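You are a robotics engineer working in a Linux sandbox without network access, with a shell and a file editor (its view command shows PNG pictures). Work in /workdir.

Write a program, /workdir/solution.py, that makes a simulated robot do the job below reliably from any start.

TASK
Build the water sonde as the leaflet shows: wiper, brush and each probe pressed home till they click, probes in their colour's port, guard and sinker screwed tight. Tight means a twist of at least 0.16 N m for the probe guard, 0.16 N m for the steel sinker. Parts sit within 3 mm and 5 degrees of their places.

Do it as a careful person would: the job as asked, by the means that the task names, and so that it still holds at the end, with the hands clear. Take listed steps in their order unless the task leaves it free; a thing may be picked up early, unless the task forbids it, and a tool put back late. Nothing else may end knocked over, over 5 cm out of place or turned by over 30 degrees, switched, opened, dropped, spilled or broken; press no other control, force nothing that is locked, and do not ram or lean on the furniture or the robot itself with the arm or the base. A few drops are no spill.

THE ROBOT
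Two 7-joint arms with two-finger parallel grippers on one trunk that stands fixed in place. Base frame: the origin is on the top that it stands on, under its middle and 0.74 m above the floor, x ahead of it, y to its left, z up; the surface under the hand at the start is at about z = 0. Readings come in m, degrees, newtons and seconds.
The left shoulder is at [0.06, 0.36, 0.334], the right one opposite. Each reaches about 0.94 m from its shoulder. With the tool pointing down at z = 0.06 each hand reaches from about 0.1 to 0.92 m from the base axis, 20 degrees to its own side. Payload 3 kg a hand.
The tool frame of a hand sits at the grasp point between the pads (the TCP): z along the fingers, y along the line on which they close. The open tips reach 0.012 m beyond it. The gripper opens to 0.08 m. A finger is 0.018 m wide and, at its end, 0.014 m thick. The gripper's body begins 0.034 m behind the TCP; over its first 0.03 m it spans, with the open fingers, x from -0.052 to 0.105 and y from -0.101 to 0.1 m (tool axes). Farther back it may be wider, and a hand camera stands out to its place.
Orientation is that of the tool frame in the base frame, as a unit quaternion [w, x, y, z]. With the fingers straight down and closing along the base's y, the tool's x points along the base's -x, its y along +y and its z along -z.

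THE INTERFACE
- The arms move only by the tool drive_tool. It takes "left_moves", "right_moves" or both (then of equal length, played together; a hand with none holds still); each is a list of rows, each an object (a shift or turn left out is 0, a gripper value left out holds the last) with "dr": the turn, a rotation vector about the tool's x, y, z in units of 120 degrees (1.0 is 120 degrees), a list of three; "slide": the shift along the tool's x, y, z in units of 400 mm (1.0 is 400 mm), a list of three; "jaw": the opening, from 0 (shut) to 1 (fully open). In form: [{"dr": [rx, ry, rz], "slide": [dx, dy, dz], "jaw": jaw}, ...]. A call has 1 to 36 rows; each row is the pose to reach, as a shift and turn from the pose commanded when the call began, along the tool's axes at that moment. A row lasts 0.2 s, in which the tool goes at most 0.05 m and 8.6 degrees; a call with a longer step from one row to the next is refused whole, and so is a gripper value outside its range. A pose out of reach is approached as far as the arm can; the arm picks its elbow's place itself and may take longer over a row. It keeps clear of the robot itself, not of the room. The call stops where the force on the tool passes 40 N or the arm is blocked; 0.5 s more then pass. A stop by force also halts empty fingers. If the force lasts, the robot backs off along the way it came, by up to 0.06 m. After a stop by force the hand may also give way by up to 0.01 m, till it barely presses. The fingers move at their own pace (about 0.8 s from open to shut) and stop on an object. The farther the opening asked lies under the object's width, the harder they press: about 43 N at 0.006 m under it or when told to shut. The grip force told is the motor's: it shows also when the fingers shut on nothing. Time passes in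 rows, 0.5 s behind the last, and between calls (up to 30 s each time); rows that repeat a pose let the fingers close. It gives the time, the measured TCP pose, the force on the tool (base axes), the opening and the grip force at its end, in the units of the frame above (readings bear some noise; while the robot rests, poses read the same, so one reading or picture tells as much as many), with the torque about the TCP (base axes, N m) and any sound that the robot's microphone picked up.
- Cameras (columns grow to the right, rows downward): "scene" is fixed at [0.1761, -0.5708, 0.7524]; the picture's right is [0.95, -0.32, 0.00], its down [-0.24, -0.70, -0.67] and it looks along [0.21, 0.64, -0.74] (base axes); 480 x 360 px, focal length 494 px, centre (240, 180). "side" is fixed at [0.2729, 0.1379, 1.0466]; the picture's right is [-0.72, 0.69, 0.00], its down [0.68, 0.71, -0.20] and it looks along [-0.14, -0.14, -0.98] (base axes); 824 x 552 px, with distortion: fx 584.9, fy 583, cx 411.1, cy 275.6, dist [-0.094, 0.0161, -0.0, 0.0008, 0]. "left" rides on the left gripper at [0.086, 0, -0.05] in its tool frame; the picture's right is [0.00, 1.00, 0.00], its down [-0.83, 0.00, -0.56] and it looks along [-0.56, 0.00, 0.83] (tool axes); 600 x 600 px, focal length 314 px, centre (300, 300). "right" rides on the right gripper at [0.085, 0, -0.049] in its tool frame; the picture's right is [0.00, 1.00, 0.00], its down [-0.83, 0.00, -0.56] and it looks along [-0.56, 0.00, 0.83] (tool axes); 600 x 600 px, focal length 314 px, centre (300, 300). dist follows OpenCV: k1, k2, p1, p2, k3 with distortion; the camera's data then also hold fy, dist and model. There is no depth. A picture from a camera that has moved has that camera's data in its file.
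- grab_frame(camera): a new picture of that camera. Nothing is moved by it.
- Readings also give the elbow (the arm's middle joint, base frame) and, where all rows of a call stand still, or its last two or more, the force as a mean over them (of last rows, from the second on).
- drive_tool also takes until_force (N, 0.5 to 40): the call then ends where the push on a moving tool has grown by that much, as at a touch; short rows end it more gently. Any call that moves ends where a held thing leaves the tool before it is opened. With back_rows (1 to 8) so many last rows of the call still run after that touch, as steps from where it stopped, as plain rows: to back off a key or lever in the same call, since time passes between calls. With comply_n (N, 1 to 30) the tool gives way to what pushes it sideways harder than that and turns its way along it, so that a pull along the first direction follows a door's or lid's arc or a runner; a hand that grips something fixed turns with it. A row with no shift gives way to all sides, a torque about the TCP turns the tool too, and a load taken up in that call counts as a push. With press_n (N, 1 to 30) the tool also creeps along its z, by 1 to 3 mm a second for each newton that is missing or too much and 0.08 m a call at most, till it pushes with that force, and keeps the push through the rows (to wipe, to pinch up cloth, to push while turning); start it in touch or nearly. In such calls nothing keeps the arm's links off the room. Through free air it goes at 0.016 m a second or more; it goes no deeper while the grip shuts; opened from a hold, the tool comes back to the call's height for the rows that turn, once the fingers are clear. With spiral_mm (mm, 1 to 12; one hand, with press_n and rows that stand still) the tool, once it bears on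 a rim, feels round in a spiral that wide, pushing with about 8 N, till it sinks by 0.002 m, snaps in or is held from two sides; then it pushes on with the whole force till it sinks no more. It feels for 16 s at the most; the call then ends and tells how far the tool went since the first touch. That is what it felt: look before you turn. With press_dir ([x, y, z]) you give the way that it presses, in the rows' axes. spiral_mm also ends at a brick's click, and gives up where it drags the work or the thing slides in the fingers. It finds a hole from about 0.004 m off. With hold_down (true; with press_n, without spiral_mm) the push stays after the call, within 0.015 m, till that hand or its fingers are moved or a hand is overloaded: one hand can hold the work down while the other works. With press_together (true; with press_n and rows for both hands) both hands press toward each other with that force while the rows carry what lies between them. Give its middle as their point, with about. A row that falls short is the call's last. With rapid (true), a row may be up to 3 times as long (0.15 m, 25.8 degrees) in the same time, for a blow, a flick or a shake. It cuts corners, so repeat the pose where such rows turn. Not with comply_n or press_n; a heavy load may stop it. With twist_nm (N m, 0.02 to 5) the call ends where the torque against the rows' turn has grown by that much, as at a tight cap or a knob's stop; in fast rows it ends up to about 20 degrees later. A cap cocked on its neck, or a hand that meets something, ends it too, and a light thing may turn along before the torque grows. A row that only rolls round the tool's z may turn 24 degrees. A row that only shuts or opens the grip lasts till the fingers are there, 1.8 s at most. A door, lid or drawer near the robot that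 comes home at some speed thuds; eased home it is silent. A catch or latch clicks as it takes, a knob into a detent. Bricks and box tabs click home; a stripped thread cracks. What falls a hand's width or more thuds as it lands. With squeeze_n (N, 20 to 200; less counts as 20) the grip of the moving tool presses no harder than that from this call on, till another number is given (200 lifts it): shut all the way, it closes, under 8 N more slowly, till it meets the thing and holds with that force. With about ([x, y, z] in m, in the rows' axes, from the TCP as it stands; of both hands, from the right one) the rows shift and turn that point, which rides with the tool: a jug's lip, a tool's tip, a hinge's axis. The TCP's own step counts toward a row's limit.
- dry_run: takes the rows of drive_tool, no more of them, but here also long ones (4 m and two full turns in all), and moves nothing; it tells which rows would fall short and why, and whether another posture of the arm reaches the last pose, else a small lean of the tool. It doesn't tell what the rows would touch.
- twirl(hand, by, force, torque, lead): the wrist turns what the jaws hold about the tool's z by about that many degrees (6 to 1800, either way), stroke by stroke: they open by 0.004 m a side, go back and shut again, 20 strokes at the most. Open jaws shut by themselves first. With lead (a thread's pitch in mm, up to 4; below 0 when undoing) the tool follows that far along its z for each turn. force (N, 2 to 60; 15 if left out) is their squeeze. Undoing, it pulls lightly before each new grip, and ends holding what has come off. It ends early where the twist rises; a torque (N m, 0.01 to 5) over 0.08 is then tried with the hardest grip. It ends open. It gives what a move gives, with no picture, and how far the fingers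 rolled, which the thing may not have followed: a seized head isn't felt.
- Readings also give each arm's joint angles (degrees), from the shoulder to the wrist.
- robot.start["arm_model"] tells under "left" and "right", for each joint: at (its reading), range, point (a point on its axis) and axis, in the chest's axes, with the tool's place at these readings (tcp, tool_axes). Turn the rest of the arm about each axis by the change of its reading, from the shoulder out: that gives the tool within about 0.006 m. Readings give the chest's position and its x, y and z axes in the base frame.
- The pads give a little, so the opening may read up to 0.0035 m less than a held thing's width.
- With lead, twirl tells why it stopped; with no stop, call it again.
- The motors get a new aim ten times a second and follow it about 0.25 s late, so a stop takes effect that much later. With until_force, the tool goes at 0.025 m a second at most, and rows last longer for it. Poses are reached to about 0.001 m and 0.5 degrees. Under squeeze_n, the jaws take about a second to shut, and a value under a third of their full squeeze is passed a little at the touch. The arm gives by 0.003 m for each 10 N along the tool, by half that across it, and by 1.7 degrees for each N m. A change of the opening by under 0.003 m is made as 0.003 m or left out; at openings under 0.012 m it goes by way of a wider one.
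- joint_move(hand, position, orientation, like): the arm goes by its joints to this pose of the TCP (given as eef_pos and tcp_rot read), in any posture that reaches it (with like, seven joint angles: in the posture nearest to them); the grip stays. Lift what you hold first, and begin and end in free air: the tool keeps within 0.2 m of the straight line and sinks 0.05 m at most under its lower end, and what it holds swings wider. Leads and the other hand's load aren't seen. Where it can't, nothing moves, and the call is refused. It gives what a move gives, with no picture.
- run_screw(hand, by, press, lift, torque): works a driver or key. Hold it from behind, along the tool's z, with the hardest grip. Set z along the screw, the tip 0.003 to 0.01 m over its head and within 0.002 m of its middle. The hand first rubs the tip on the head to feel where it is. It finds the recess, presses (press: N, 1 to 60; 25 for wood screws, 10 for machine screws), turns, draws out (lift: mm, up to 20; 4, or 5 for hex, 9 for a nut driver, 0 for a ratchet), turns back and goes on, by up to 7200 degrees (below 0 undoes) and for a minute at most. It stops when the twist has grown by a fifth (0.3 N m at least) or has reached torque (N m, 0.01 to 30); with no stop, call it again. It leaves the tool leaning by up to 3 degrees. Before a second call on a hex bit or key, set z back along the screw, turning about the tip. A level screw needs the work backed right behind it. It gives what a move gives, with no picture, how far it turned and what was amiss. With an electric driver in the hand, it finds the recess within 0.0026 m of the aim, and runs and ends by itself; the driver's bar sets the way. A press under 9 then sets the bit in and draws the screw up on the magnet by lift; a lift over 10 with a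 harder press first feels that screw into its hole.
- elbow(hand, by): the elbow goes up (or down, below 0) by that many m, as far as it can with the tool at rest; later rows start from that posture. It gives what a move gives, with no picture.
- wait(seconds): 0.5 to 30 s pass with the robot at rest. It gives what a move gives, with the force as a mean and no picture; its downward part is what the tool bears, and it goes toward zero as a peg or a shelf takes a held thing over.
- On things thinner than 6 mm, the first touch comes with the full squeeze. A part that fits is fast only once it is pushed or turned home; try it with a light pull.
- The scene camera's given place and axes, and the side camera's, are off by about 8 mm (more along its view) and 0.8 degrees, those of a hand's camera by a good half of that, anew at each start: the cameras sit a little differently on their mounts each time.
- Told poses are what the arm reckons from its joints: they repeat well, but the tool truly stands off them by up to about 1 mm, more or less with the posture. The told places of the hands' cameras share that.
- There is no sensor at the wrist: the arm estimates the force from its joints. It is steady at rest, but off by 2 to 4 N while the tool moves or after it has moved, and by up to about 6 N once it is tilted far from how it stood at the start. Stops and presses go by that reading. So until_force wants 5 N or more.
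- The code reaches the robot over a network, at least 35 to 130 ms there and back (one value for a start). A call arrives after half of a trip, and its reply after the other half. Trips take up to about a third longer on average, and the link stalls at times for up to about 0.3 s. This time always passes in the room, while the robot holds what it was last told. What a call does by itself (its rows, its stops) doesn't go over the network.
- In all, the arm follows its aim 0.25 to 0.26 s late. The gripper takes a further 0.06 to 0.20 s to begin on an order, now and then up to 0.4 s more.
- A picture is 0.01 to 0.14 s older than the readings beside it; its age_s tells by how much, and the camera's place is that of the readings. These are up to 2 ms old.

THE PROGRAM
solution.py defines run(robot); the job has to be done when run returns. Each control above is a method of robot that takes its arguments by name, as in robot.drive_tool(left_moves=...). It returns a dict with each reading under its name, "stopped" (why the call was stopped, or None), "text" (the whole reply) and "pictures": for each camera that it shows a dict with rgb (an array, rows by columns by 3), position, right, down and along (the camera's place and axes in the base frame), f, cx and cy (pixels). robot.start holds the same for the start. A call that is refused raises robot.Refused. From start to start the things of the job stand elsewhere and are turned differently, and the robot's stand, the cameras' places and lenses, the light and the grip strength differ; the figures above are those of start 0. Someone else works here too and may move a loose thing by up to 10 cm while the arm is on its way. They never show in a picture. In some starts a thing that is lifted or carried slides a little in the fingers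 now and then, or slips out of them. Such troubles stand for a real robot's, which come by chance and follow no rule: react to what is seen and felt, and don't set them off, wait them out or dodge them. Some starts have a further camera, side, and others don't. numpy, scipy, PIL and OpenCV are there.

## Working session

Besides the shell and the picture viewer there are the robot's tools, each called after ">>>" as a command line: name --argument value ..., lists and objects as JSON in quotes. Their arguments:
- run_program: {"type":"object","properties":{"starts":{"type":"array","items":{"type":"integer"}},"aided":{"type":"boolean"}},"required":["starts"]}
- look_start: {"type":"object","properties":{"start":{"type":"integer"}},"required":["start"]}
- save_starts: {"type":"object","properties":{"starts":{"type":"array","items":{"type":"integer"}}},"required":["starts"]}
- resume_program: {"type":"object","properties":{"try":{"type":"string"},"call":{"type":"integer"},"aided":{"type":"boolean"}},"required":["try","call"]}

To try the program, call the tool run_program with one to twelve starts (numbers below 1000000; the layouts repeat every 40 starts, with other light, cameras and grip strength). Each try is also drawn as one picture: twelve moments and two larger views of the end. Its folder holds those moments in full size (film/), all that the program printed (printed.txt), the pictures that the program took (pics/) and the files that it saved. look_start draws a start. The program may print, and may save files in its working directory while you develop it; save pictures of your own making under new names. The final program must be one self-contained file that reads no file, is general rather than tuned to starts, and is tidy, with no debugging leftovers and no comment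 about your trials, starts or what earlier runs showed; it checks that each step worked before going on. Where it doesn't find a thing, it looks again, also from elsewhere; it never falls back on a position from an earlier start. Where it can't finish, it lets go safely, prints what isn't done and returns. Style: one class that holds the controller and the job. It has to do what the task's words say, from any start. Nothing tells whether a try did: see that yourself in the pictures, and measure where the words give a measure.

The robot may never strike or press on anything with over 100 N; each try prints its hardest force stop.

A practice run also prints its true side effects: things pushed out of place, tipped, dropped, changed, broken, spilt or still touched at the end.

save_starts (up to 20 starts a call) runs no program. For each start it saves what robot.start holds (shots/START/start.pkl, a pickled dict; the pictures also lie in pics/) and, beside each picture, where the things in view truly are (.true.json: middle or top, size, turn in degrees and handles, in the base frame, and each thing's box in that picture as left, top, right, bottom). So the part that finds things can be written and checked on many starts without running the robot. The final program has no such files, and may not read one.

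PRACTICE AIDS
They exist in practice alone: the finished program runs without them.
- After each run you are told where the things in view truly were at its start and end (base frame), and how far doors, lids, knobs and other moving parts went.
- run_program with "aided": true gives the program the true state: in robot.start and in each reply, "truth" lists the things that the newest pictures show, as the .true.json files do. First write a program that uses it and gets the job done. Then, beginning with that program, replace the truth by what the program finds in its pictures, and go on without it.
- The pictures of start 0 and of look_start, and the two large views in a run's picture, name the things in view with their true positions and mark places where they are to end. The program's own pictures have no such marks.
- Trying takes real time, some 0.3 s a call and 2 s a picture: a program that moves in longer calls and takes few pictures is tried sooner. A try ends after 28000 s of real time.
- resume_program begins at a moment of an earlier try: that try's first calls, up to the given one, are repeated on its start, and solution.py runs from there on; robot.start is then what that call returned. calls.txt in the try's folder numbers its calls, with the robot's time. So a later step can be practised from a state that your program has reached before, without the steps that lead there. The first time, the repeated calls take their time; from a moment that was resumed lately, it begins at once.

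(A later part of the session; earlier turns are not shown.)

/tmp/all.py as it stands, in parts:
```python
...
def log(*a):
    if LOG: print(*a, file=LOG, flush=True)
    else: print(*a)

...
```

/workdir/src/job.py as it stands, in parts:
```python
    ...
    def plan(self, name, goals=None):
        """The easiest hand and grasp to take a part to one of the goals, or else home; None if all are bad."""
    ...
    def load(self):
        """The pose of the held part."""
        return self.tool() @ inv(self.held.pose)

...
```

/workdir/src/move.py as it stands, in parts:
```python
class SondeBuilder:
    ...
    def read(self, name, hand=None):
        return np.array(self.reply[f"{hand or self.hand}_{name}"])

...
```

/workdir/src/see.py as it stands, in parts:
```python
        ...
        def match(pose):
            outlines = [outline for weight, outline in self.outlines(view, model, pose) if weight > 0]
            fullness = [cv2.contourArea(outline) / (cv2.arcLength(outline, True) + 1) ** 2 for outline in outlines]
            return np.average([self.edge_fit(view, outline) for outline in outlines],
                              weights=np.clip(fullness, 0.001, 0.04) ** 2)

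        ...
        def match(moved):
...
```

>>> run_program --starts '[416,417,418,419,420,421,422,423,424,425,426,427]'

```text
start 416: the program ran to its end; ended at 556 s after 354 calls; force stops 0; side effects: none; picture: runs/072_start416/film.png
truly, at the start (base frame, m): wiper motor middle [0.371, 0.162, 0.052], turned -74.0 degrees; acidity probe middle [0.405, 0.224, 0.047], turned -74.0 degrees; conductivity probe middle [0.343, 0.258, 0.047], turned -74.0 degrees; oxygen probe middle [0.419, 0.176, 0.047], turned -74.0 degrees; turbidity probe middle [0.357, 0.21, 0.047], turned -74.0 degrees; nitrate probe middle [0.391, 0.272, 0.047], turned -74.0 degrees; wiper brush middle [0.414, 0.053, 0.008], turned -155.0 degrees; probe guard middle [0.32, -0.17, 0.043], turned 40.0 degrees; steel sinker middle [0.195, -0.246, 0.011], turned 168.0 degrees; leaflet middle [0.606, -0.096, 0.133], turned -88.0 degrees; bleed knob middle [0.39, 0.46, 0.01], turned -90.0 degrees; extraction cartridge middle [0.295, 0.441, 0.047], turned -90.0 degrees; probe block middle [0.381, 0.217, 0.011], turned -74.0 degrees; vacuum gauge middle [0.4, 0.55, 0.017], turned -90.0 degrees; extraction cartridge middle [0.295, 0.487, 0.047], turned -90.0 degrees; extraction cartridge middle [0.295, 0.533, 0.047], turned -90.0 degrees
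truly, at the end (base frame, m): wiper motor middle [0.29, 0.0, 0.135], turned -172.0 degrees; acidity probe middle [0.261, 0.0, 0.13], turned 161.0 degrees; conductivity probe middle [0.281, -0.028, 0.13], turned -154.0 degrees; oxygen probe middle [0.314, -0.017, 0.13], turned -18.0 degrees; turbidity probe middle [0.313, 0.017, 0.13], turned -37.0 degrees; nitrate probe middle [0.281, 0.027, 0.13], turned 33.0 degrees; wiper brush middle [0.29, -0.001, 0.176], turned -90.0 degrees; probe guard middle [0.29, 0.0, 0.161], turned 105.0 degrees; steel sinker middle [0.29, 0.0, 0.225], turned 53.0 degrees
The sonde is built.

start 417: the program ran to its end; ended at 546 s after 357 calls; force stops 0; side effects: none; picture: runs/072_start417/film.png
truly, at the start (base frame, m): wiper motor middle [0.245, 0.138, 0.052], turned -68.0 degrees; acidity probe middle [0.272, 0.203, 0.047], turned -68.0 degrees; conductivity probe middle [0.207, 0.231, 0.047], turned -68.0 degrees; oxygen probe middle [0.291, 0.157, 0.047], turned -68.0 degrees; turbidity probe middle [0.226, 0.184, 0.047], turned -68.0 degrees; nitrate probe middle [0.253, 0.25, 0.047], turned -68.0 degrees; wiper brush middle [0.414, -0.239, 0.008], turned -171.0 degrees; probe guard middle [0.219, -0.135, 0.043], turned -51.0 degrees; steel sinker middle [0.526, -0.181, 0.011], turned 99.0 degrees; leaflet middle [0.511, 0.105, 0.133], turned -76.0 degrees; bleed knob middle [0.39, 0.46, 0.01], turned -90.0 degrees; probe block middle [0.249, 0.194, 0.011], turned -68.0 degrees; extraction cartridge middle [0.295, 0.441, 0.047], turned -90.0 degrees; extraction cartridge middle [0.295, 0.487, 0.047], turned -90.0 degrees
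truly, at the end (base frame, m): wiper motor middle [0.29, 0.0, 0.135], turned -31.0 degrees; acidity probe middle [0.261, 0.0, 0.13], turned -3.0 degrees; conductivity probe middle [0.281, -0.028, 0.13], turned -147.0 degrees; oxygen probe middle [0.313, -0.017, 0.13], turned 139.0 degrees; turbidity probe middle [0.313, 0.017, 0.13], turned 138.0 degrees; nitrate probe middle [0.281, 0.027, 0.13], turned -94.0 degrees; wiper brush middle [0.29, 0.0, 0.176], turned -90.0 degrees; probe guard middle [0.29, 0.0, 0.161], turned 46.0 degrees; steel sinker middle [0.29, 0.0, 0.225], turned -108.0 degrees; leaflet middle [0.511, 0.105, 0.133], turned -76.0 degrees
The sonde is built.

start 418: the program ran to its end; ended at 559 s after 362 calls; force stops 0; side effects: none; picture: runs/072_start418/film.png
truly, at the start (base frame, m): wiper motor middle [0.238, 0.196, 0.052], turned -102.0 degrees; acidity probe middle [0.298, 0.235, 0.047], turned -102.0 degrees; conductivity probe middle [0.26, 0.294, 0.047], turned -102.0 degrees; oxygen probe middle [0.287, 0.186, 0.047], turned -102.0 degrees; turbidity probe middle [0.249, 0.245, 0.047], turned -102.0 degrees; nitrate probe middle [0.308, 0.284, 0.047], turned -102.0 degrees; wiper brush middle [0.4, 0.022, 0.008], turned 126.0 degrees; probe guard middle [0.254, -0.135, 0.043], turned -65.0 degrees; steel sinker middle [0.364, -0.272, 0.011], turned -179.0 degrees; leaflet middle [0.589, -0.005, 0.133], turned -89.0 degrees; bleed knob middle [0.39, 0.46, 0.01], turned -90.0 degrees; vacuum gauge middle [0.4, 0.55, 0.017], turned -90.0 degrees; extraction cartridge middle [0.295, 0.441, 0.047], turned -90.0 degrees; extraction cartridge middle [0.295, 0.487, 0.047], turned -90.0 degrees; extraction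 cartridge middle [0.295, 0.533, 0.047], turned -90.0 degrees; extraction cartridge middle [0.295, 0.579, 0.047], turned -90.0 degrees
truly, at the end (base frame, m): wiper motor middle [0.29, 0.0, 0.135], turned -102.0 degrees; acidity probe middle [0.261, 0.0, 0.13], turned -12.0 degrees; conductivity probe middle [0.281, -0.028, 0.13], turned -145.0 degrees; oxygen probe middle [0.313, -0.017, 0.13], turned -29.0 degrees; turbidity probe middle [0.313, 0.017, 0.13], turned 133.0 degrees; nitrate probe middle [0.281, 0.027, 0.13], turned -128.0 degrees; wiper brush middle [0.291, 0.0, 0.176], turned 90.0 degrees; probe guard middle [0.29, 0.0, 0.161], turned 54.0 degrees; steel sinker middle [0.29, 0.0, 0.225], turned 37.0 degrees
Trouble with the brush: it is not where it was
The sonde is built.

start 419: the program ran to its end; ended at 1312 s after 790 calls; force stops 0; side effects: none; picture: runs/072_start419/film.png
truly, at the start (base frame, m): wiper motor middle [0.271, 0.109, 0.052], turned -93.0 degrees; acidity probe middle [0.324, 0.157, 0.047], turned -93.0 degrees; conductivity probe middle [0.276, 0.209, 0.047], turned -93.0 degrees; oxygen probe middle [0.321, 0.107, 0.047], turned -93.0 degrees; turbidity probe middle [0.274, 0.159, 0.047], turned -93.0 degrees; nitrate probe middle [0.326, 0.207, 0.047], turned -93.0 degrees; wiper brush middle [0.174, 0.08, 0.008], turned 34.0 degrees; probe guard middle [0.142, -0.094, 0.043], turned -85.0 degrees; steel sinker middle [0.423, -0.287, 0.011], turned -17.0 degrees; leaflet middle [0.552, 0.103, 0.133], turned -82.0 degrees; extraction cartridge middle [0.295, 0.441, 0.047], turned -90.0 degrees; bleed knob middle [0.39, 0.46, 0.01], turned -90.0 degrees; extraction cartridge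 middle [0.295, 0.487, 0.047], turned -90.0 degrees; flow valve middle [0.245, 0.441, 0.025], turned -90.0 degrees; extraction cartridge middle [0.295, 0.533, 0.047], turned -90.0 degrees; vacuum gauge middle [0.4, 0.55, 0.017], turned -90.0 degrees
truly, at the end (base frame, m): wiper motor middle [0.29, 0.0, 0.135], turned -167.0 degrees; acidity probe middle [0.261, 0.0, 0.13], turned -4.0 degrees; conductivity probe middle [0.281, -0.027, 0.13], turned 14.0 degrees; oxygen probe middle [0.314, -0.017, 0.13], turned 176.0 degrees; turbidity probe middle [0.314, 0.018, 0.13], turned -76.0 degrees; nitrate probe middle [0.281, 0.027, 0.13], turned 15.0 degrees; wiper brush middle [0.29, -0.001, 0.176], turned -90.0 degrees; probe guard middle [0.48, -1.044, 0.043], turned 111.0 degrees; steel sinker middle [0.426, -0.287, 0.011], turned -15.0 degrees; leaflet middle [0.604, 0.74, 0.133], turned -90.0 degrees
Trouble with the guard: it slipped out of the fingers
Trouble with the guard: it slipped out of the fingers
Trouble with the guard: it is not found
Trouble with the guard: it is not found
Trouble with the guard: it is not found
Trouble with the guard: it is not found
Trouble with the guard: it is not found
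Trouble with the guard: it is not found
Trouble with the guard: it is not found
Trouble with the guard: it is not found
Stopped (guard: it is not found). Not built in: guard, sinker

start 420: the program ran to its end; ended at 626 s after 383 calls; force stops 0; side effects: none; picture: runs/072_start420/film.png
truly, at the start (base frame, m): wiper motor middle [0.241, 0.125, 0.052], turned -126.0 degrees; acidity probe middle [0.311, 0.137, 0.047], turned -126.0 degrees; conductivity probe middle [0.3, 0.206, 0.047], turned -126.0 degrees; oxygen probe middle [0.282, 0.096, 0.047], turned -126.0 degrees; turbidity probe middle [0.271, 0.166, 0.047], turned -126.0 degrees; nitrate probe middle [0.34, 0.177, 0.047], turned -126.0 degrees; wiper brush middle [0.397, -0.261, 0.008], turned -26.0 degrees; probe guard middle [0.571, -0.336, 0.043], turned 142.0 degrees; steel sinker middle [0.292, -0.229, 0.011], turned 87.0 degrees; leaflet middle [0.561, 0.007, 0.133], turned -83.0 degrees; probe block middle [0.291, 0.151, 0.011], turned -126.0 degrees; bleed knob middle [0.39, 0.36, 0.01], turned -90.0 degrees; extraction cartridge middle [0.295, 0.341, 0.047], turned -90.0 degrees
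truly, at the end (base frame, m): wiper motor middle [0.29, -0.1, 0.135], turned 80.0 degrees; acidity probe middle [0.261, -0.1, 0.13], turned -28.0 degrees; conductivity probe middle [0.281, -0.128, 0.13], turned -164.0 degrees; oxygen probe middle [0.313, -0.117, 0.13], turned 147.0 degrees; turbidity probe middle [0.313, -0.083, 0.13], turned 134.0 degrees; nitrate probe middle [0.281, -0.073, 0.13], turned -151.0 degrees; wiper brush middle [0.29, -0.1, 0.176], turned 90.0 degrees; probe guard middle [0.29, -0.1, 0.161], turned -50.0 degrees; steel sinker middle [0.29, -0.1, 0.225], turned 132.0 degrees
The sonde is built.

start 421: the program ran to its end; ended at 585 s after 366 calls; force stops 0; side effects: none; picture: runs/072_start421/film.png
truly, at the start (base frame, m): wiper motor middle [0.285, 0.148, 0.052], turned -79.0 degrees; acidity probe middle [0.324, 0.207, 0.047], turned -79.0 degrees; conductivity probe middle [0.265, 0.246, 0.047], turned -79.0 degrees; oxygen probe middle [0.334, 0.158, 0.047], turned -79.0 degrees; turbidity probe middle [0.275, 0.197, 0.047], turned -79.0 degrees; nitrate probe middle [0.314, 0.256, 0.047], turned -79.0 degrees; wiper brush middle [0.434, 0.142, 0.008], turned 25.0 degrees; probe guard middle [0.435, -0.07, 0.043], turned 21.0 degrees; steel sinker middle [0.456, -0.208, 0.011], turned 104.0 degrees; leaflet middle [0.611, 0.02, 0.133], turned -90.0 degrees; bleed knob middle [0.39, 0.46, 0.01], turned -90.0 degrees; extraction cartridge middle [0.295, 0.441, 0.047], turned -90.0 degrees; vacuum gauge middle [0.4, 0.55, 0.017], turned -90.0 degrees; flow valve middle [0.245, 0.441, 0.025], turned -90.0 degrees; probe block middle [0.3, 0.202, 0.011], turned -79.0 degrees; flow valve middle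 [0.245, 0.487, 0.025], turned -90.0 degrees
truly, at the end (base frame, m): wiper motor middle [0.29, 0.0, 0.135], turned 91.0 degrees; acidity probe middle [0.261, 0.0, 0.13], turned -17.0 degrees; conductivity probe middle [0.281, -0.028, 0.13], turned -161.0 degrees; oxygen probe middle [0.313, -0.017, 0.13], turned 154.0 degrees; turbidity probe middle [0.314, 0.017, 0.13], turned 136.0 degrees; nitrate probe middle [0.281, 0.027, 0.13], turned 28.0 degrees; wiper brush middle [0.29, 0.0, 0.176], turned 90.0 degrees; probe guard middle [0.29, 0.0, 0.161], turned -178.0 degrees; steel sinker middle [0.29, 0.0, 0.225], turned -85.0 degrees; leaflet middle [0.604, 0.74, 0.133], turned -90.0 degrees
The sonde is built.

start 422: the program ran to its end; ended at 604 s after 365 calls; force stops 0; side effects: none; picture: runs/072_start422/film.png
truly, at the start (base frame, m): wiper motor middle [0.377, 0.077, 0.052], turned -93.0 degrees; acidity probe middle [0.429, 0.124, 0.047], turned -93.0 degrees; conductivity probe middle [0.382, 0.177, 0.047], turned -93.0 degrees; oxygen probe middle [0.426, 0.074, 0.047], turned -93.0 degrees; turbidity probe middle [0.379, 0.127, 0.047], turned -93.0 degrees; nitrate probe middle [0.432, 0.174, 0.047], turned -93.0 degrees; wiper brush middle [0.208, -0.013, 0.008], turned 107.0 degrees; probe guard middle [0.394, -0.123, 0.043], turned -1.0 degrees; steel sinker middle [0.231, -0.128, 0.011], turned 1.0 degrees; leaflet middle [0.604, -0.038, 0.133], turned -91.0 degrees; probe block middle [0.404, 0.126, 0.011], turned -93.0 degrees; extraction cartridge middle [0.295, 0.441, 0.047], turned -90.0 degrees; bleed knob middle [0.39, 0.46, 0.01], turned -90.0 degrees; extraction cartridge middle [0.295, 0.487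, 0.047], turned -90.0 degrees; flow valve middle [0.245, 0.441, 0.025], turned -90.0 degrees; vacuum gauge middle [0.4, 0.55, 0.017], turned -90.0 degrees
truly, at the end (base frame, m): wiper motor middle [0.29, 0.0, 0.135], turned 41.0 degrees; acidity probe middle [0.262, 0.0, 0.13], turned -23.0 degrees; conductivity probe middle [0.281, -0.028, 0.13], turned -157.0 degrees; oxygen probe middle [0.313, -0.017, 0.13], turned 158.0 degrees; turbidity probe middle [0.313, 0.017, 0.13], turned -40.0 degrees; nitrate probe middle [0.281, 0.028, 0.13], turned -31.0 degrees; wiper brush middle [0.29, 0.0, 0.176], turned 90.0 degrees; probe guard middle [0.29, 0.0, 0.161], turned 88.0 degrees; steel sinker middle [0.29, 0.0, 0.225], turned 174.0 degrees
Trouble with the brush: it is not where it was
The sonde is built.

start 423: the program ran to its end; ended at 616 s after 381 calls; force stops 0; side effects: none; picture: runs/072_start423/film.png
truly, at the start (base frame, m): wiper motor middle [0.252, 0.1, 0.052], turned -69.0 degrees; acidity probe middle [0.281, 0.164, 0.047], turned -69.0 degrees; conductivity probe middle [0.216, 0.193, 0.047], turned -69.0 degrees; oxygen probe middle [0.298, 0.117, 0.047], turned -69.0 degrees; turbidity probe middle [0.234, 0.146, 0.047], turned -69.0 degrees; nitrate probe middle [0.263, 0.211, 0.047], turned -69.0 degrees; wiper brush middle [0.352, -0.053, 0.008], turned 61.0 degrees; probe guard middle [0.111, -0.169, 0.043], turned 135.0 degrees; steel sinker middle [0.361, -0.181, 0.011], turned 40.0 degrees; leaflet middle [0.549, 0.018, 0.133], turned -92.0 degrees; bleed knob middle [0.34, 0.41, 0.01], turned -90.0 degrees
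truly, at the end (base frame, m): wiper motor middle [0.24, -0.05, 0.135], turned 21.0 degrees; acidity probe middle [0.211, -0.05, 0.13], turned 177.0 degrees; conductivity probe middle [0.231, -0.078, 0.13], turned -147.0 degrees; oxygen probe middle [0.263, -0.067, 0.13], turned -26.0 degrees; turbidity probe middle [0.264, -0.033, 0.13], turned 127.0 degrees; nitrate probe middle [0.231, -0.023, 0.13], turned 38.0 degrees; wiper brush middle [0.239, -0.05, 0.176], turned 90.0 degrees; probe guard middle [0.24, -0.05, 0.161], turned 11.0 degrees; steel sinker middle [0.24, -0.05, 0.225], turned 22.0 degrees
Trouble with the guard: a pose is out of reach
The sonde is built.

start 424: the program ran to its end; ended at 687 s after 413 calls; force stops 0; side effects: none; picture: runs/072_start424/film.png
truly, at the start (base frame, m): wiper motor middle [0.305, 0.205, 0.052], turned -81.0 degrees; acidity probe middle [0.346, 0.263, 0.047], turned -81.0 degrees; conductivity probe middle [0.289, 0.304, 0.047], turned -81.0 degrees; oxygen probe middle [0.355, 0.213, 0.047], turned -81.0 degrees; turbidity probe middle [0.297, 0.254, 0.047], turned -81.0 degrees; nitrate probe middle [0.338, 0.312, 0.047], turned -81.0 degrees; wiper brush middle [0.52, -0.253, 0.008], turned 133.0 degrees; probe guard middle [0.193, 0.096, 0.043], turned 92.0 degrees; steel sinker middle [0.31, -0.096, 0.011], turned 133.0 degrees; leaflet middle [0.548, 0.103, 0.133], turned -104.0 degrees; bleed knob middle [0.39, 0.46, 0.01], turned -90.0 degrees; extraction cartridge middle [0.295, 0.441, 0.047], turned -90.0 degrees; extraction cartridge middle [0.295, 0.487, 0.047], turned -90.0 degrees; vacuum gauge middle [0.4, 0.55, 0.017], turned -90.0 degrees; extraction cartridge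 middle [0.295, 0.533, 0.047], turned -90.0 degrees; probe block middle [0.322, 0.259, 0.011], turned -81.0 degrees
truly, at the end (base frame, m): wiper motor middle [0.29, 0.0, 0.135], turned -81.0 degrees; acidity probe middle [0.262, 0.0, 0.13], turned -29.0 degrees; conductivity probe middle [0.281, -0.028, 0.13], turned -74.0 degrees; oxygen probe middle [0.314, -0.017, 0.13], turned -31.0 degrees; turbidity probe middle [0.313, 0.017, 0.13], turned -47.0 degrees; nitrate probe middle [0.281, 0.027, 0.13], turned -43.0 degrees; wiper brush middle [0.29, 0.0, 0.176], turned 90.0 degrees; probe guard middle [0.29, 0.0, 0.161], turned -164.0 degrees; steel sinker middle [0.29, 0.0, 0.225], turned 160.0 degrees; leaflet middle [0.604, 0.74, 0.133], turned -90.0 degrees
Trouble with the guard: it slipped out of the fingers
The sonde is built.

start 425: the program ran to its end; ended at 554 s after 352 calls; force stops 0; side effects: none; picture: runs/072_start425/film.png
truly, at the start (base frame, m): wiper motor middle [0.227, 0.093, 0.052], turned -89.0 degrees; acidity probe middle [0.275, 0.144, 0.047], turned -89.0 degrees; conductivity probe middle [0.224, 0.193, 0.047], turned -89.0 degrees; oxygen probe middle [0.276, 0.094, 0.047], turned -89.0 degrees; turbidity probe middle [0.225, 0.143, 0.047], turned -89.0 degrees; nitrate probe middle [0.274, 0.194, 0.047], turned -89.0 degrees; wiper brush middle [0.364, -0.272, 0.008], turned 126.0 degrees; probe guard middle [0.182, -0.124, 0.043], turned -1.0 degrees; steel sinker middle [0.424, 0.028, 0.011], turned -122.0 degrees; leaflet middle [0.597, -0.08, 0.133], turned -87.0 degrees; bleed knob middle [0.39, 0.36, 0.01], turned -90.0 degrees; vacuum gauge middle [0.4, 0.45, 0.017], turned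 -90.0 degrees
truly, at the end (base frame, m): wiper motor middle [0.29, -0.1, 0.135], turned -179.0 degrees; acidity probe middle [0.261, -0.1, 0.13], turned -17.0 degrees; conductivity probe middle [0.281, -0.128, 0.13], turned -152.0 degrees; oxygen probe middle [0.313, -0.117, 0.13], turned 147.0 degrees; turbidity probe middle [0.313, -0.083, 0.13], turned -51.0 degrees; nitrate probe middle [0.281, -0.072, 0.13], turned 93.0 degrees; wiper brush middle [0.29, -0.1, 0.176], turned -90.0 degrees; probe guard middle [0.29, -0.1, 0.161], turned 74.0 degrees; steel sinker middle [0.29, -0.1, 0.225], turned 101.0 degrees
The sonde is built.

start 426: the program ran to its end; ended at 933 s after 549 calls; force stops 0; side effects: none; picture: runs/072_start426/film.png
truly, at the start (base frame, m): wiper motor middle [0.184, 0.095, 0.052], turned -84.0 degrees; acidity probe middle [0.229, 0.149, 0.047], turned -84.0 degrees; conductivity probe middle [0.175, 0.194, 0.047], turned -84.0 degrees; oxygen probe middle [0.234, 0.1, 0.047], turned -84.0 degrees; turbidity probe middle [0.18, 0.145, 0.047], turned -84.0 degrees; nitrate probe middle [0.224, 0.199, 0.047], turned -84.0 degrees; wiper brush middle [0.453, 0.176, 0.008], turned 37.0 degrees; probe guard middle [0.188, -0.019, 0.043], turned -1.0 degrees; steel sinker middle [0.196, -0.226, 0.011], turned 65.0 degrees; leaflet middle [0.515, -0.112, 0.133], turned -94.0 degrees; bleed knob middle [0.39, 0.46, 0.01], turned -90.0 degrees; vacuum gauge middle [0.4, 0.55, 0.017], turned -90.0 degrees; extraction cartridge middle [0.295, 0.441, 0.047], turned -90.0 degrees; extraction cartridge middle [0.295, 0.487, 0.047], turned -90.0 degrees; extraction cartridge middle [0.295, 0.533, 0.047],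 turned -90.0 degrees; flow valve middle [0.245, 0.441, 0.025], turned -90.0 degrees
truly, at the end (base frame, m): wiper motor middle [0.29, 0.0, 0.135], turned 132.0 degrees; acidity probe middle [0.261, 0.0, 0.13], turned -11.0 degrees; conductivity probe middle [0.281, -0.028, 0.13], turned -145.0 degrees; oxygen probe middle [0.314, -0.017, 0.13], turned 169.0 degrees; turbidity probe middle [0.313, 0.017, 0.13], turned -73.0 degrees; nitrate probe middle [0.281, 0.028, 0.13], turned 25.0 degrees; wiper brush middle [0.29, 0.0, 0.176], turned -90.0 degrees; probe guard middle [0.29, 0.0, 0.161], turned 117.0 degrees; steel sinker middle [0.29, 0.0, 0.225], turned 171.0 degrees
Trouble with the guard: it slipped out of the fingers
Trouble with the guard: it slipped out of the fingers
Trouble with the guard: it slipped out of the fingers
Trouble with the guard: the fingers missed it
The sonde is built.

start 427: the program ran to its end; ended at 596 s after 372 calls; force stops 0; side effects: none; picture: runs/072_start427/film.png
truly, at the start (base frame, m): wiper motor middle [0.162, 0.091, 0.052], turned -71.0 degrees; acidity probe middle [0.193, 0.155, 0.047], turned -71.0 degrees; conductivity probe middle [0.129, 0.186, 0.047], turned -71.0 degrees; oxygen probe middle [0.209, 0.108, 0.047], turned -71.0 degrees; turbidity probe middle [0.146, 0.139, 0.047], turned -71.0 degrees; nitrate probe middle [0.177, 0.202, 0.047], turned -71.0 degrees; wiper brush middle [0.268, -0.197, 0.008], turned -61.0 degrees; probe guard middle [0.428, -0.189, 0.043], turned -13.0 degrees; steel sinker middle [0.356, -0.345, 0.011], turned -132.0 degrees; leaflet middle [0.61, 0.007, 0.133], turned -89.0 degrees
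truly, at the end (base frame, m): wiper motor middle [0.29, 0.0, 0.135], turned -169.0 degrees; acidity probe middle [0.261, 0.0, 0.13], turned -16.0 degrees; conductivity probe middle [0.281, -0.027, 0.13], turned 20.0 degrees; oxygen probe middle [0.314, -0.017, 0.13], turned 165.0 degrees; turbidity probe middle [0.313, 0.017, 0.13], turned 162.0 degrees; nitrate probe middle [0.281, 0.027, 0.13], turned -99.0 degrees; wiper brush middle [0.291, -0.001, 0.176], turned 90.0 degrees; probe guard middle [0.29, 0.0, 0.161], turned -66.0 degrees; steel sinker middle [0.29, 0.0, 0.225], turned -85.0 degrees
The sonde is built.
```

View /workdir/runs/072_start419/film.png

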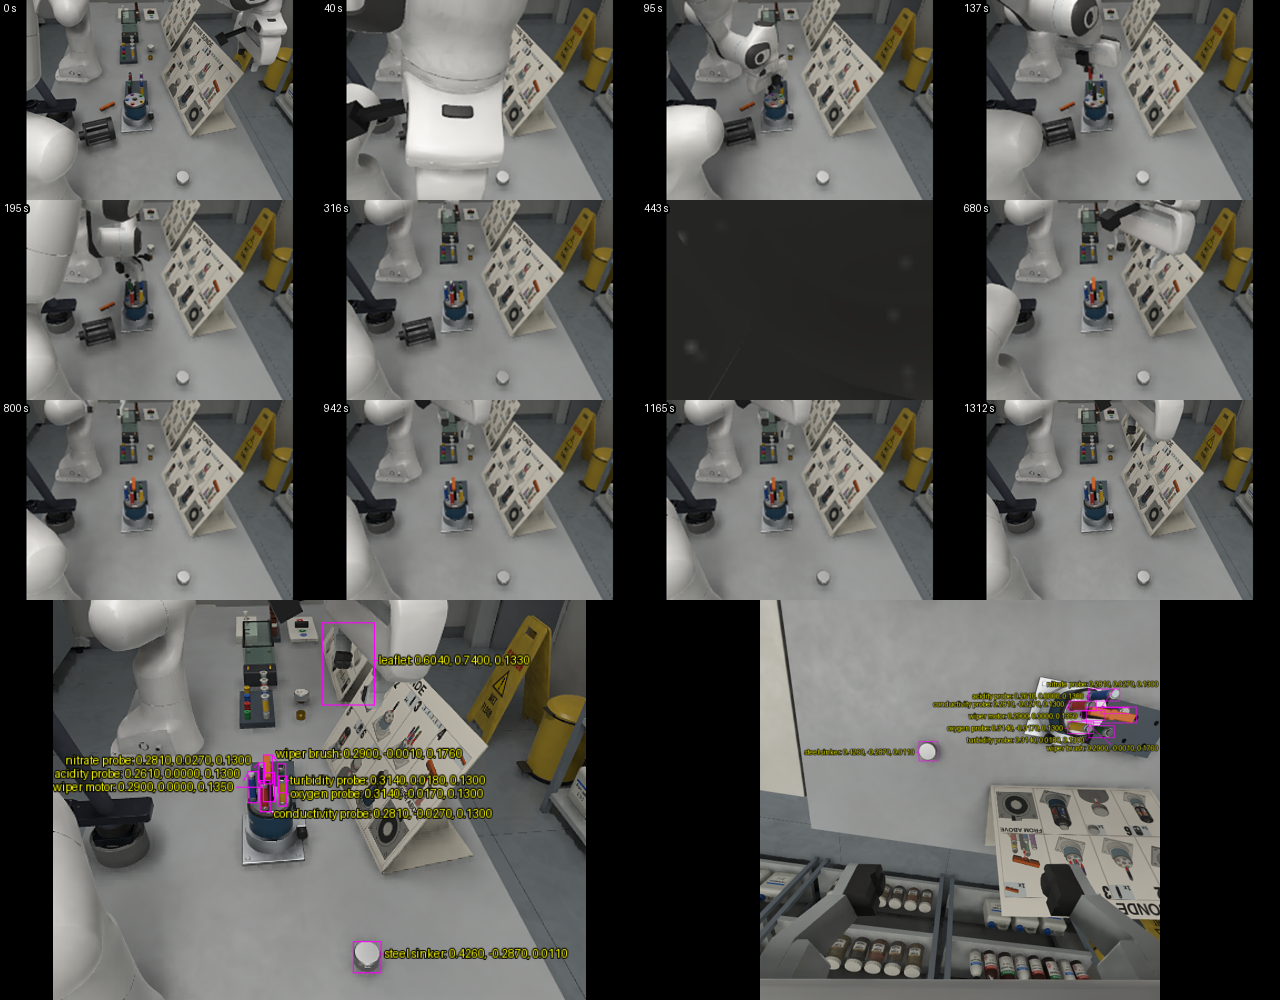

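View /workdir/runs/072_start426/film.png

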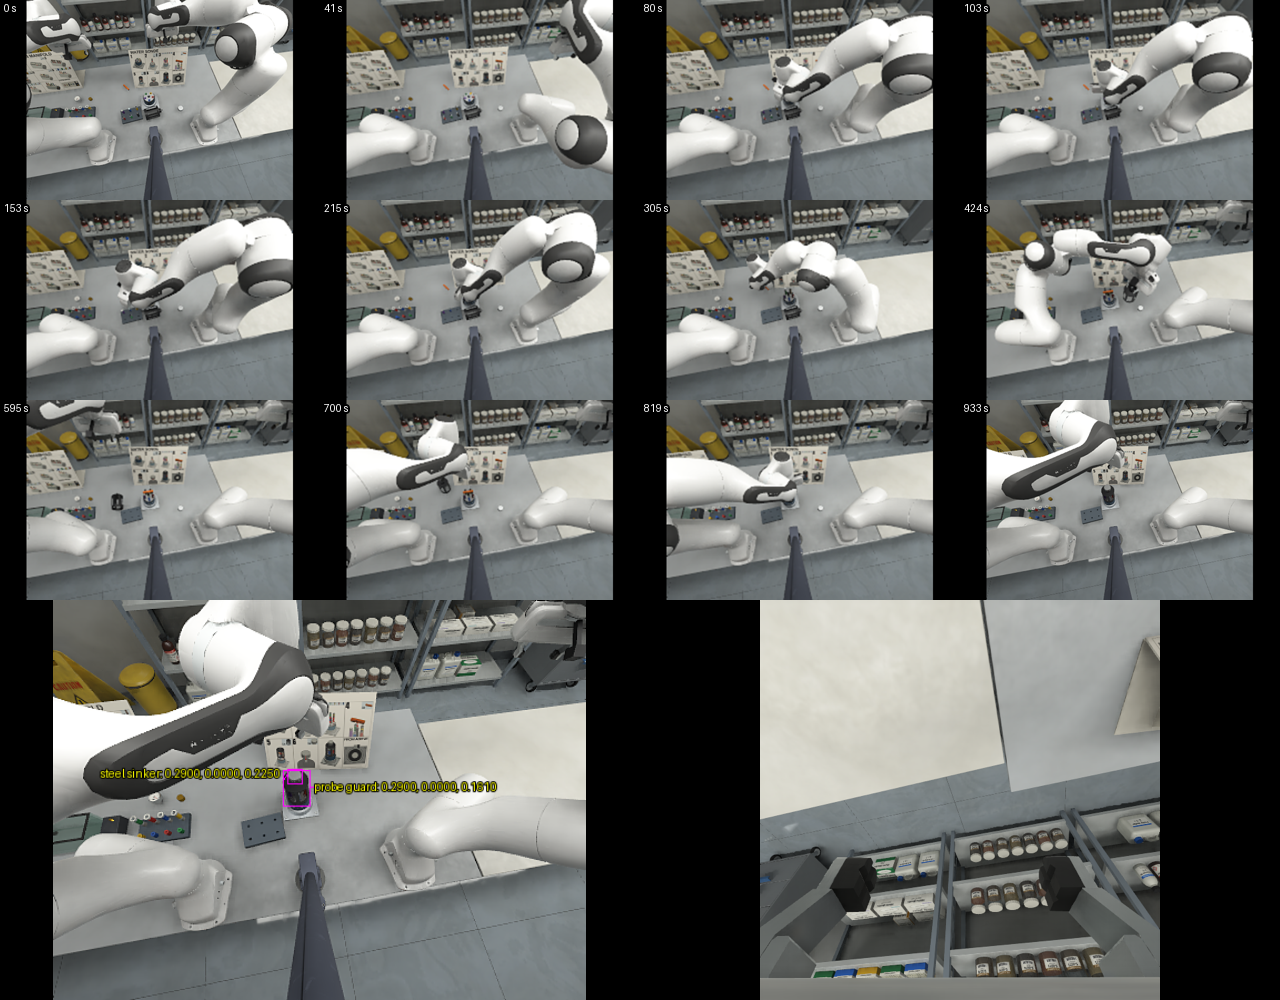

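```bash
cd /workdir; cp solution.py /tmp/solution_072.py; cp -r src /tmp/src_072; cat dev/slips.py; grep -h "slipped" runs/0[5-7]*/printed.txt | sort | uniq -c; ls runs/072_start419/pics | wc -l
```

```text
import glob, re, numpy as np
rows = []
for f in sorted(glob.glob('/workdir/runs/0[3-6]*/log.txt')):
    L = open(f).read().split('\n'); sonde = None; last_pick = None
    for i, l in enumerate(L):
        m = re.search(r'^calib .* sonde \[\s*(\S+)\s+(\S+)\s*\]', l)
        if m: sonde = np.array([float(m[1]), float(m[2])])
        if 'the held thing left the tool' in l:
            n = next((x for x in L[i:i+4] if x.startswith('note')), None)
            if not n: continue
            m = re.match(r'note (.*?) \[(.*?)\] err', n)
            if not m: continue
            name, p = m[1], np.array(m[2].split(), float)
            nxt = next((x for x in L[i+4:i+60] if x.startswith('note ' + name) and 'err' in x), None)
            q = None
            if nxt:
                m2 = re.match(r'note (.*?) \[(.*?)\] err\[(.*?)\].*tilt (\d+)', nxt); q = np.array(m2[2].split(), float); e = np.array(m2[3].split(), float) / 1e3; q = q - e; tilt = m2[4]
            rows.append((name.split()[-1], f.split('/')[-2], p, q, sonde, tilt if nxt else None))
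for name in ('guard', 'sinker', 'brush', 'wiper', 'probe'):
    print(name)
    for r in sorted([r for r in rows if r[0] == name], key=lambda r: r[2][2]):
        _, run, p, q, s, t = r
        if q is None: print('  ', run, p.round(2), 'none'); continue
        print('  ', run[:3], run[9:], 'from', p.round(2), 'to', q.round(2), 'went %.2f' % np.linalg.norm((q - p)[:2]), 'tilt', t) if name in ('guard', 'sinker') else None
    if name not in ('guard', 'sinker'): print('   ', [(round(r[2][2], 2), round(float(np.linalg.norm((r[3] - r[2])[:2])), 2)) for r in sorted([r for r in rows if r[0] == name and r[3] is not None], key=lambda r: r[2][2])])
      8 Trouble with the blue probe: it slipped out of the fingers
      3 Trouble with the green probe: it slipped out of the fingers
     27 Trouble with the guard: it slipped out of the fingers
      2 Trouble with the purple probe: it slipped out of the fingers
      2 Trouble with the red probe: it slipped out of the fingers
     15 Trouble with the sinker: it slipped out of the fingers
      2 Trouble with the wiper: it slipped out of the fingers
      2 Trouble with the yellow probe: it slipped out of the fingers
      3 sinker it slipped out of the fingers
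380
```

```bash
cd /workdir; awk '$2>300 && $2<520' runs/072_start419/calls.txt | awk '{printf "%s:%s:%s ", $1,$2,substr($4,1,5)} END{print ""}'; python - <<'EOF'
import json,glob
for f in sorted(glob.glob('/workdir/runs/072_start419/pics/*.json')):
    n=int(f.split('/')[-1][:3])
    if 170<n<330:
        d=json.load(open(f)); print(f.split('/')[-1],[round(x,2) for x in d['position']],end='; ')
EOF
```

```text
169:302.1:drive 170:302.3:grab_ 171:304.2:drive 172:306.5:drive 173:308.0:drive 174:309.0:drive 175:311.7:drive 176:315.9:joint 177:316.1:dry_r 178:318.3:drive 179:318.5:grab_ 180:320.2:drive 181:322.1:drive 182:324.4:drive 183:326.2:drive 184:327.2:drive 185:328.2:drive 186:328.3:grab_ 187:329.8:drive 188:332.0:drive 189:333.6:drive 190:335.1:drive 191:335.9:drive 192:337.0:drive 193:338.0:drive 194:338.1:grab_ 195:339.0:drive 196:341.2:drive 197:342.8:drive 198:344.8:drive 199:345.6:drive 200:346.6:drive 201:347.6:drive 202:347.8:grab_ 203:348.6:drive 204:350.9:drive 205:352.5:drive 206:354.2:drive 207:355.1:drive 208:356.1:drive 209:357.1:drive 210:357.2:grab_ 211:358.1:drive 212:360.3:drive 213:361.9:drive 214:363.7:drive 215:364.5:drive 216:365.7:drive 217:366.7:drive 218:372.0:dry_r 219:376.0:drive 220:376.1:grab_ 221:376.3:dry_r 222:377.7:drive 223:377.9:grab_ 224:384.9:drive 225:388.5:joint 226:389.3:drive 227:395.1:joint 228:395.3:dry_r 229:397.6:drive 230:397.7:grab_ 231:399.1:drive 232:400.7:drive 233:402.9:drive 234:403.9:drive 235:404.9:drive 236:407.5:drive 237:407.8:dry_r 238:412.8:drive 239:413.8:drive 240:415.0:drive 241:419.4:dry_r 242:422.4:drive 243:422.5:grab_ 244:424.2:drive 245:426.4:joint 246:426.6:dry_r 247:428.4:drive 248:428.5:grab_ 249:431.5:dry_r 250:435.0:drive 251:435.1:grab_ 252:437.3:drive 253:442.5:joint 254:442.7:dry_r 255:445.1:drive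 256:445.2:grab_ 257:447.3:drive 258:453.1:joint 259:453.9:drive 260:456.9:joint 261:457.0:dry_r 262:459.6:drive 263:459.8:grab_ 264:465.1:dry_r 265:467.9:drive 266:468.0:grab_ 267:469.3:drive 268:470.9:drive 269:473.1:drive 270:474.4:drive 271:475.4:drive 272:475.8:dry_r 273:480.9:drive 274:482.1:drive 275:485.2:drive 276:486.4:drive 277:488.0:drive 278:489.6:drive 279:489.8:dry_r 280:494.2:drive 281:494.3:grab_ 282:494.5:dry_r 283:496.5:drive 284:496.6:grab_ 285:499.9:drive 286:502.8:joint 287:503.7:drive 288:509.0:joint 289:509.2:dry_r 290:511.4:drive 291:511.5:grab_ 292:512.8:drive 293:514.4:drive 294:516.6:drive 295:517.7:drive 296:518.7:drive 297:519.7:dry_r 
177_right.json [0.24, 0.21, 0.17]; 195_right.json [0.24, -0.02, 0.39]; 198_right.json [0.2, 0.04, 0.4]; 203_right.json [0.12, 0.16, 0.1]; 213_right.json [0.39, -0.0, 0.25]; 220_right.json [0.39, 0.0, 0.27]; 229_right.json [0.39, -0.0, 0.27]; 237_right.json [0.39, -0.0, 0.27]; 246_right.json [0.39, 0.0, 0.27]; 257_right.json [0.22, -0.13, 0.41]; 260_right.json [0.2, -0.07, 0.41]; 268_left.json [0.22, -0.08, 0.28]; 283_left.json [0.2, -0.13, 0.4]; 288_left.json [0.25, -0.08, 0.39]; 291_left.json [0.29, -0.12, 0.25]; 297_left.json [0.13, -0.03, 0.25]; 304_right.json [-0.06, -0.17, 0.37]; 308_right.json [0.2, -0.18, 0.29]; 324_right.json [0.33, -0.29, 0.39]; 327_right.json [0.24, -0.14, 0.4]; 
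```

```bash
cd /workdir; cat > /tmp/sl2.py <<'EOF'
import glob,re,collections,numpy as np
stat=collections.defaultdict(lambda:[0,0,0.0,0])
for f in sorted(glob.glob('/workdir/runs/0[4-7]*/log.txt')):
    if '070_' in f: continue
    L=open(f).read().split('\n'); plan=None; cur=None; last=None
    for i,l in enumerate(L):
        m=re.match(r'plan (.*?) (\d+) (left|right) tilt (\S+) w (\S+)',l)
        if m: plan=m
        m=re.match(r'hover (.*?) #',l)
        if m and plan: cur=dict(name=m[1].split()[-1],held=False,t=None)
        m=re.match(r'  #(\d+) t(\S+) (\w) (\S+) (.*?) ?p\[(.*?)\] F\[(.*?)\] Tz\S+ g(\S+)',l)
        if m and cur:
            g=float(m[8]); p=np.array(m[6].split(),float)
            if not cur['held'] and m[4]=='1' and g<0.07 and last and g<last[0]-0.005: cur.update(held=True,t=float(m[2]),key=(cur['name'],round(g,2) if cur['name']=='guard' else 0),g=g); stat[cur['key']][0]+=1
            elif cur['held']:
                if 'until' not in m[5] and 'press' not in m[5]: stat[cur['key']][2]+=float(m[2])-last[2]; stat[cur['key']][3]+=1
                if 'left the tool' in l or g<0.001:
                    stat[cur['key']][1]+=1
                    if cur['name'] in('guard',): print(f.split('/')[-2],cur['key'],'rows',m[4],re.findall(r'row (\d+)',l),'after %.0fs'%(float(m[2])-cur['t']),'from',last[1].round(2),'to',p.round(2),'F',m[7],'tilt',plan[4])
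                    cur=None
                elif g>cur['g']+0.005: cur=None
            last=(g,p,float(m[2]))
        elif m: last=(float(m[8]),np.array(m[6].split(),float),float(m[2]))
for k,v in sorted(stat.items()): print(k,'carries',v[0],'slips',v[1],'rate %.3f'%(v[1]/v[0]),'s/carry %.1f'%(v[2]/v[0]),'calls/carry %.1f'%(v[3]/v[0]))
EOF
python /tmp/sl2.py
```

```text
044_start219 ('guard', 0.03) rows 2 ['2'] after 1s from [ 0.35 -0.18  0.12] to [ 0.35 -0.18  0.17] F 2 -3 1 tilt 0
048_start265 ('guard', 0.03) rows 11 ['1'] after 2s from [ 0.19 -0.18  0.09] to [ 0.19 -0.18  0.1 ] F 2 -2 0 tilt 45
048_start270 ('guard', 0.03) rows 22 ['11'] after 4s from [0.46 0.14 0.09] to [0.47 0.01 0.19] F 0 1 -1 tilt 67
048_start271 ('guard', 0.03) rows 2 ['2'] after 1s from [ 0.25 -0.14  0.12] to [ 0.25 -0.14  0.17] F 1 -0 -0 tilt 0
053_start276 ('guard', 0.03) rows 22 ['22'] after 6s from [ 0.37 -0.21  0.09] to [ 0.38 -0.24  0.17] F 3 3 2 tilt 35
053_start278 ('guard', 0.03) rows 18 ['8'] after 4s from [ 0.19 -0.05  0.17] to [ 0.23 -0.02  0.33] F 0 -0 1 tilt 0
054_start325 ('guard', 0.03) rows 2 ['2'] after 1s from [ 0.19 -0.18  0.12] to [ 0.19 -0.18  0.17] F -0 -2 2 tilt 0
054_start325 ('guard', 0.03) rows 16 ['6'] after 4s from [ 0.55 -0.24  0.17] to [ 0.55 -0.23  0.33] F 0 1 0 tilt 0
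060_start356 ('guard', 0.03) rows 2 ['2'] after 1s from [ 0.39 -0.26  0.12] to [ 0.39 -0.26  0.17] F -1 -1 0 tilt 0
060_start359 ('guard', 0.03) rows 2 ['2'] after 1s from [ 0.37 -0.2   0.12] to [ 0.37 -0.2   0.17] F 0 1 -1 tilt 0
060_start360 ('guard', 0.03) rows 12 ['4'] after 3s from [0.36 0.16 0.17] to [0.36 0.16 0.29] F 1 0 -1 tilt 0
060_start360 ('guard', 0.03) rows 16 ['4'] after 3s from [0.53 0.26 0.17] to [0.53 0.26 0.3 ] F -2 -1 -0 tilt 0
062_start383 ('guard', 0.01) rows 2 ['2'] after 1s from [ 0.11 -0.16  0.08] to [ 0.11 -0.16  0.13] F 1 -1 1 tilt -92
071_start413 ('guard', 0.03) rows 22 ['15'] after 8s from [0.41 0.29 0.45] to [0.5  0.22 0.23] F 2 0 0 tilt 35
('brush', 0) carries 118 slips 4 rate 0.034 s/carry 6.1 calls/carry 3.2
('guard', 0.0) carries 12 slips 0 rate 0.000 s/carry 1.1 calls/carry 1.0
('guard', 0.01) carries 20 slips 1 rate 0.050 s/carry 9.4 calls/carry 3.9
('guard', 0.02) carries 1 slips 0 rate 0.000 s/carry 7.7 calls/carry 2.0
('guard', 0.03) carries 154 slips 13 rate 0.084 s/carry 8.9 calls/carry 3.7
('probe', 0) carries 416 slips 20 rate 0.048 s/carry 8.0 calls/carry 4.1
('sinker', 0) carries 86 slips 12 rate 0.140 s/carry 7.8 calls/carry 3.2
('wiper', 0) carries 79 slips 1 rate 0.013 s/carry 8.0 calls/carry 4.3
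```

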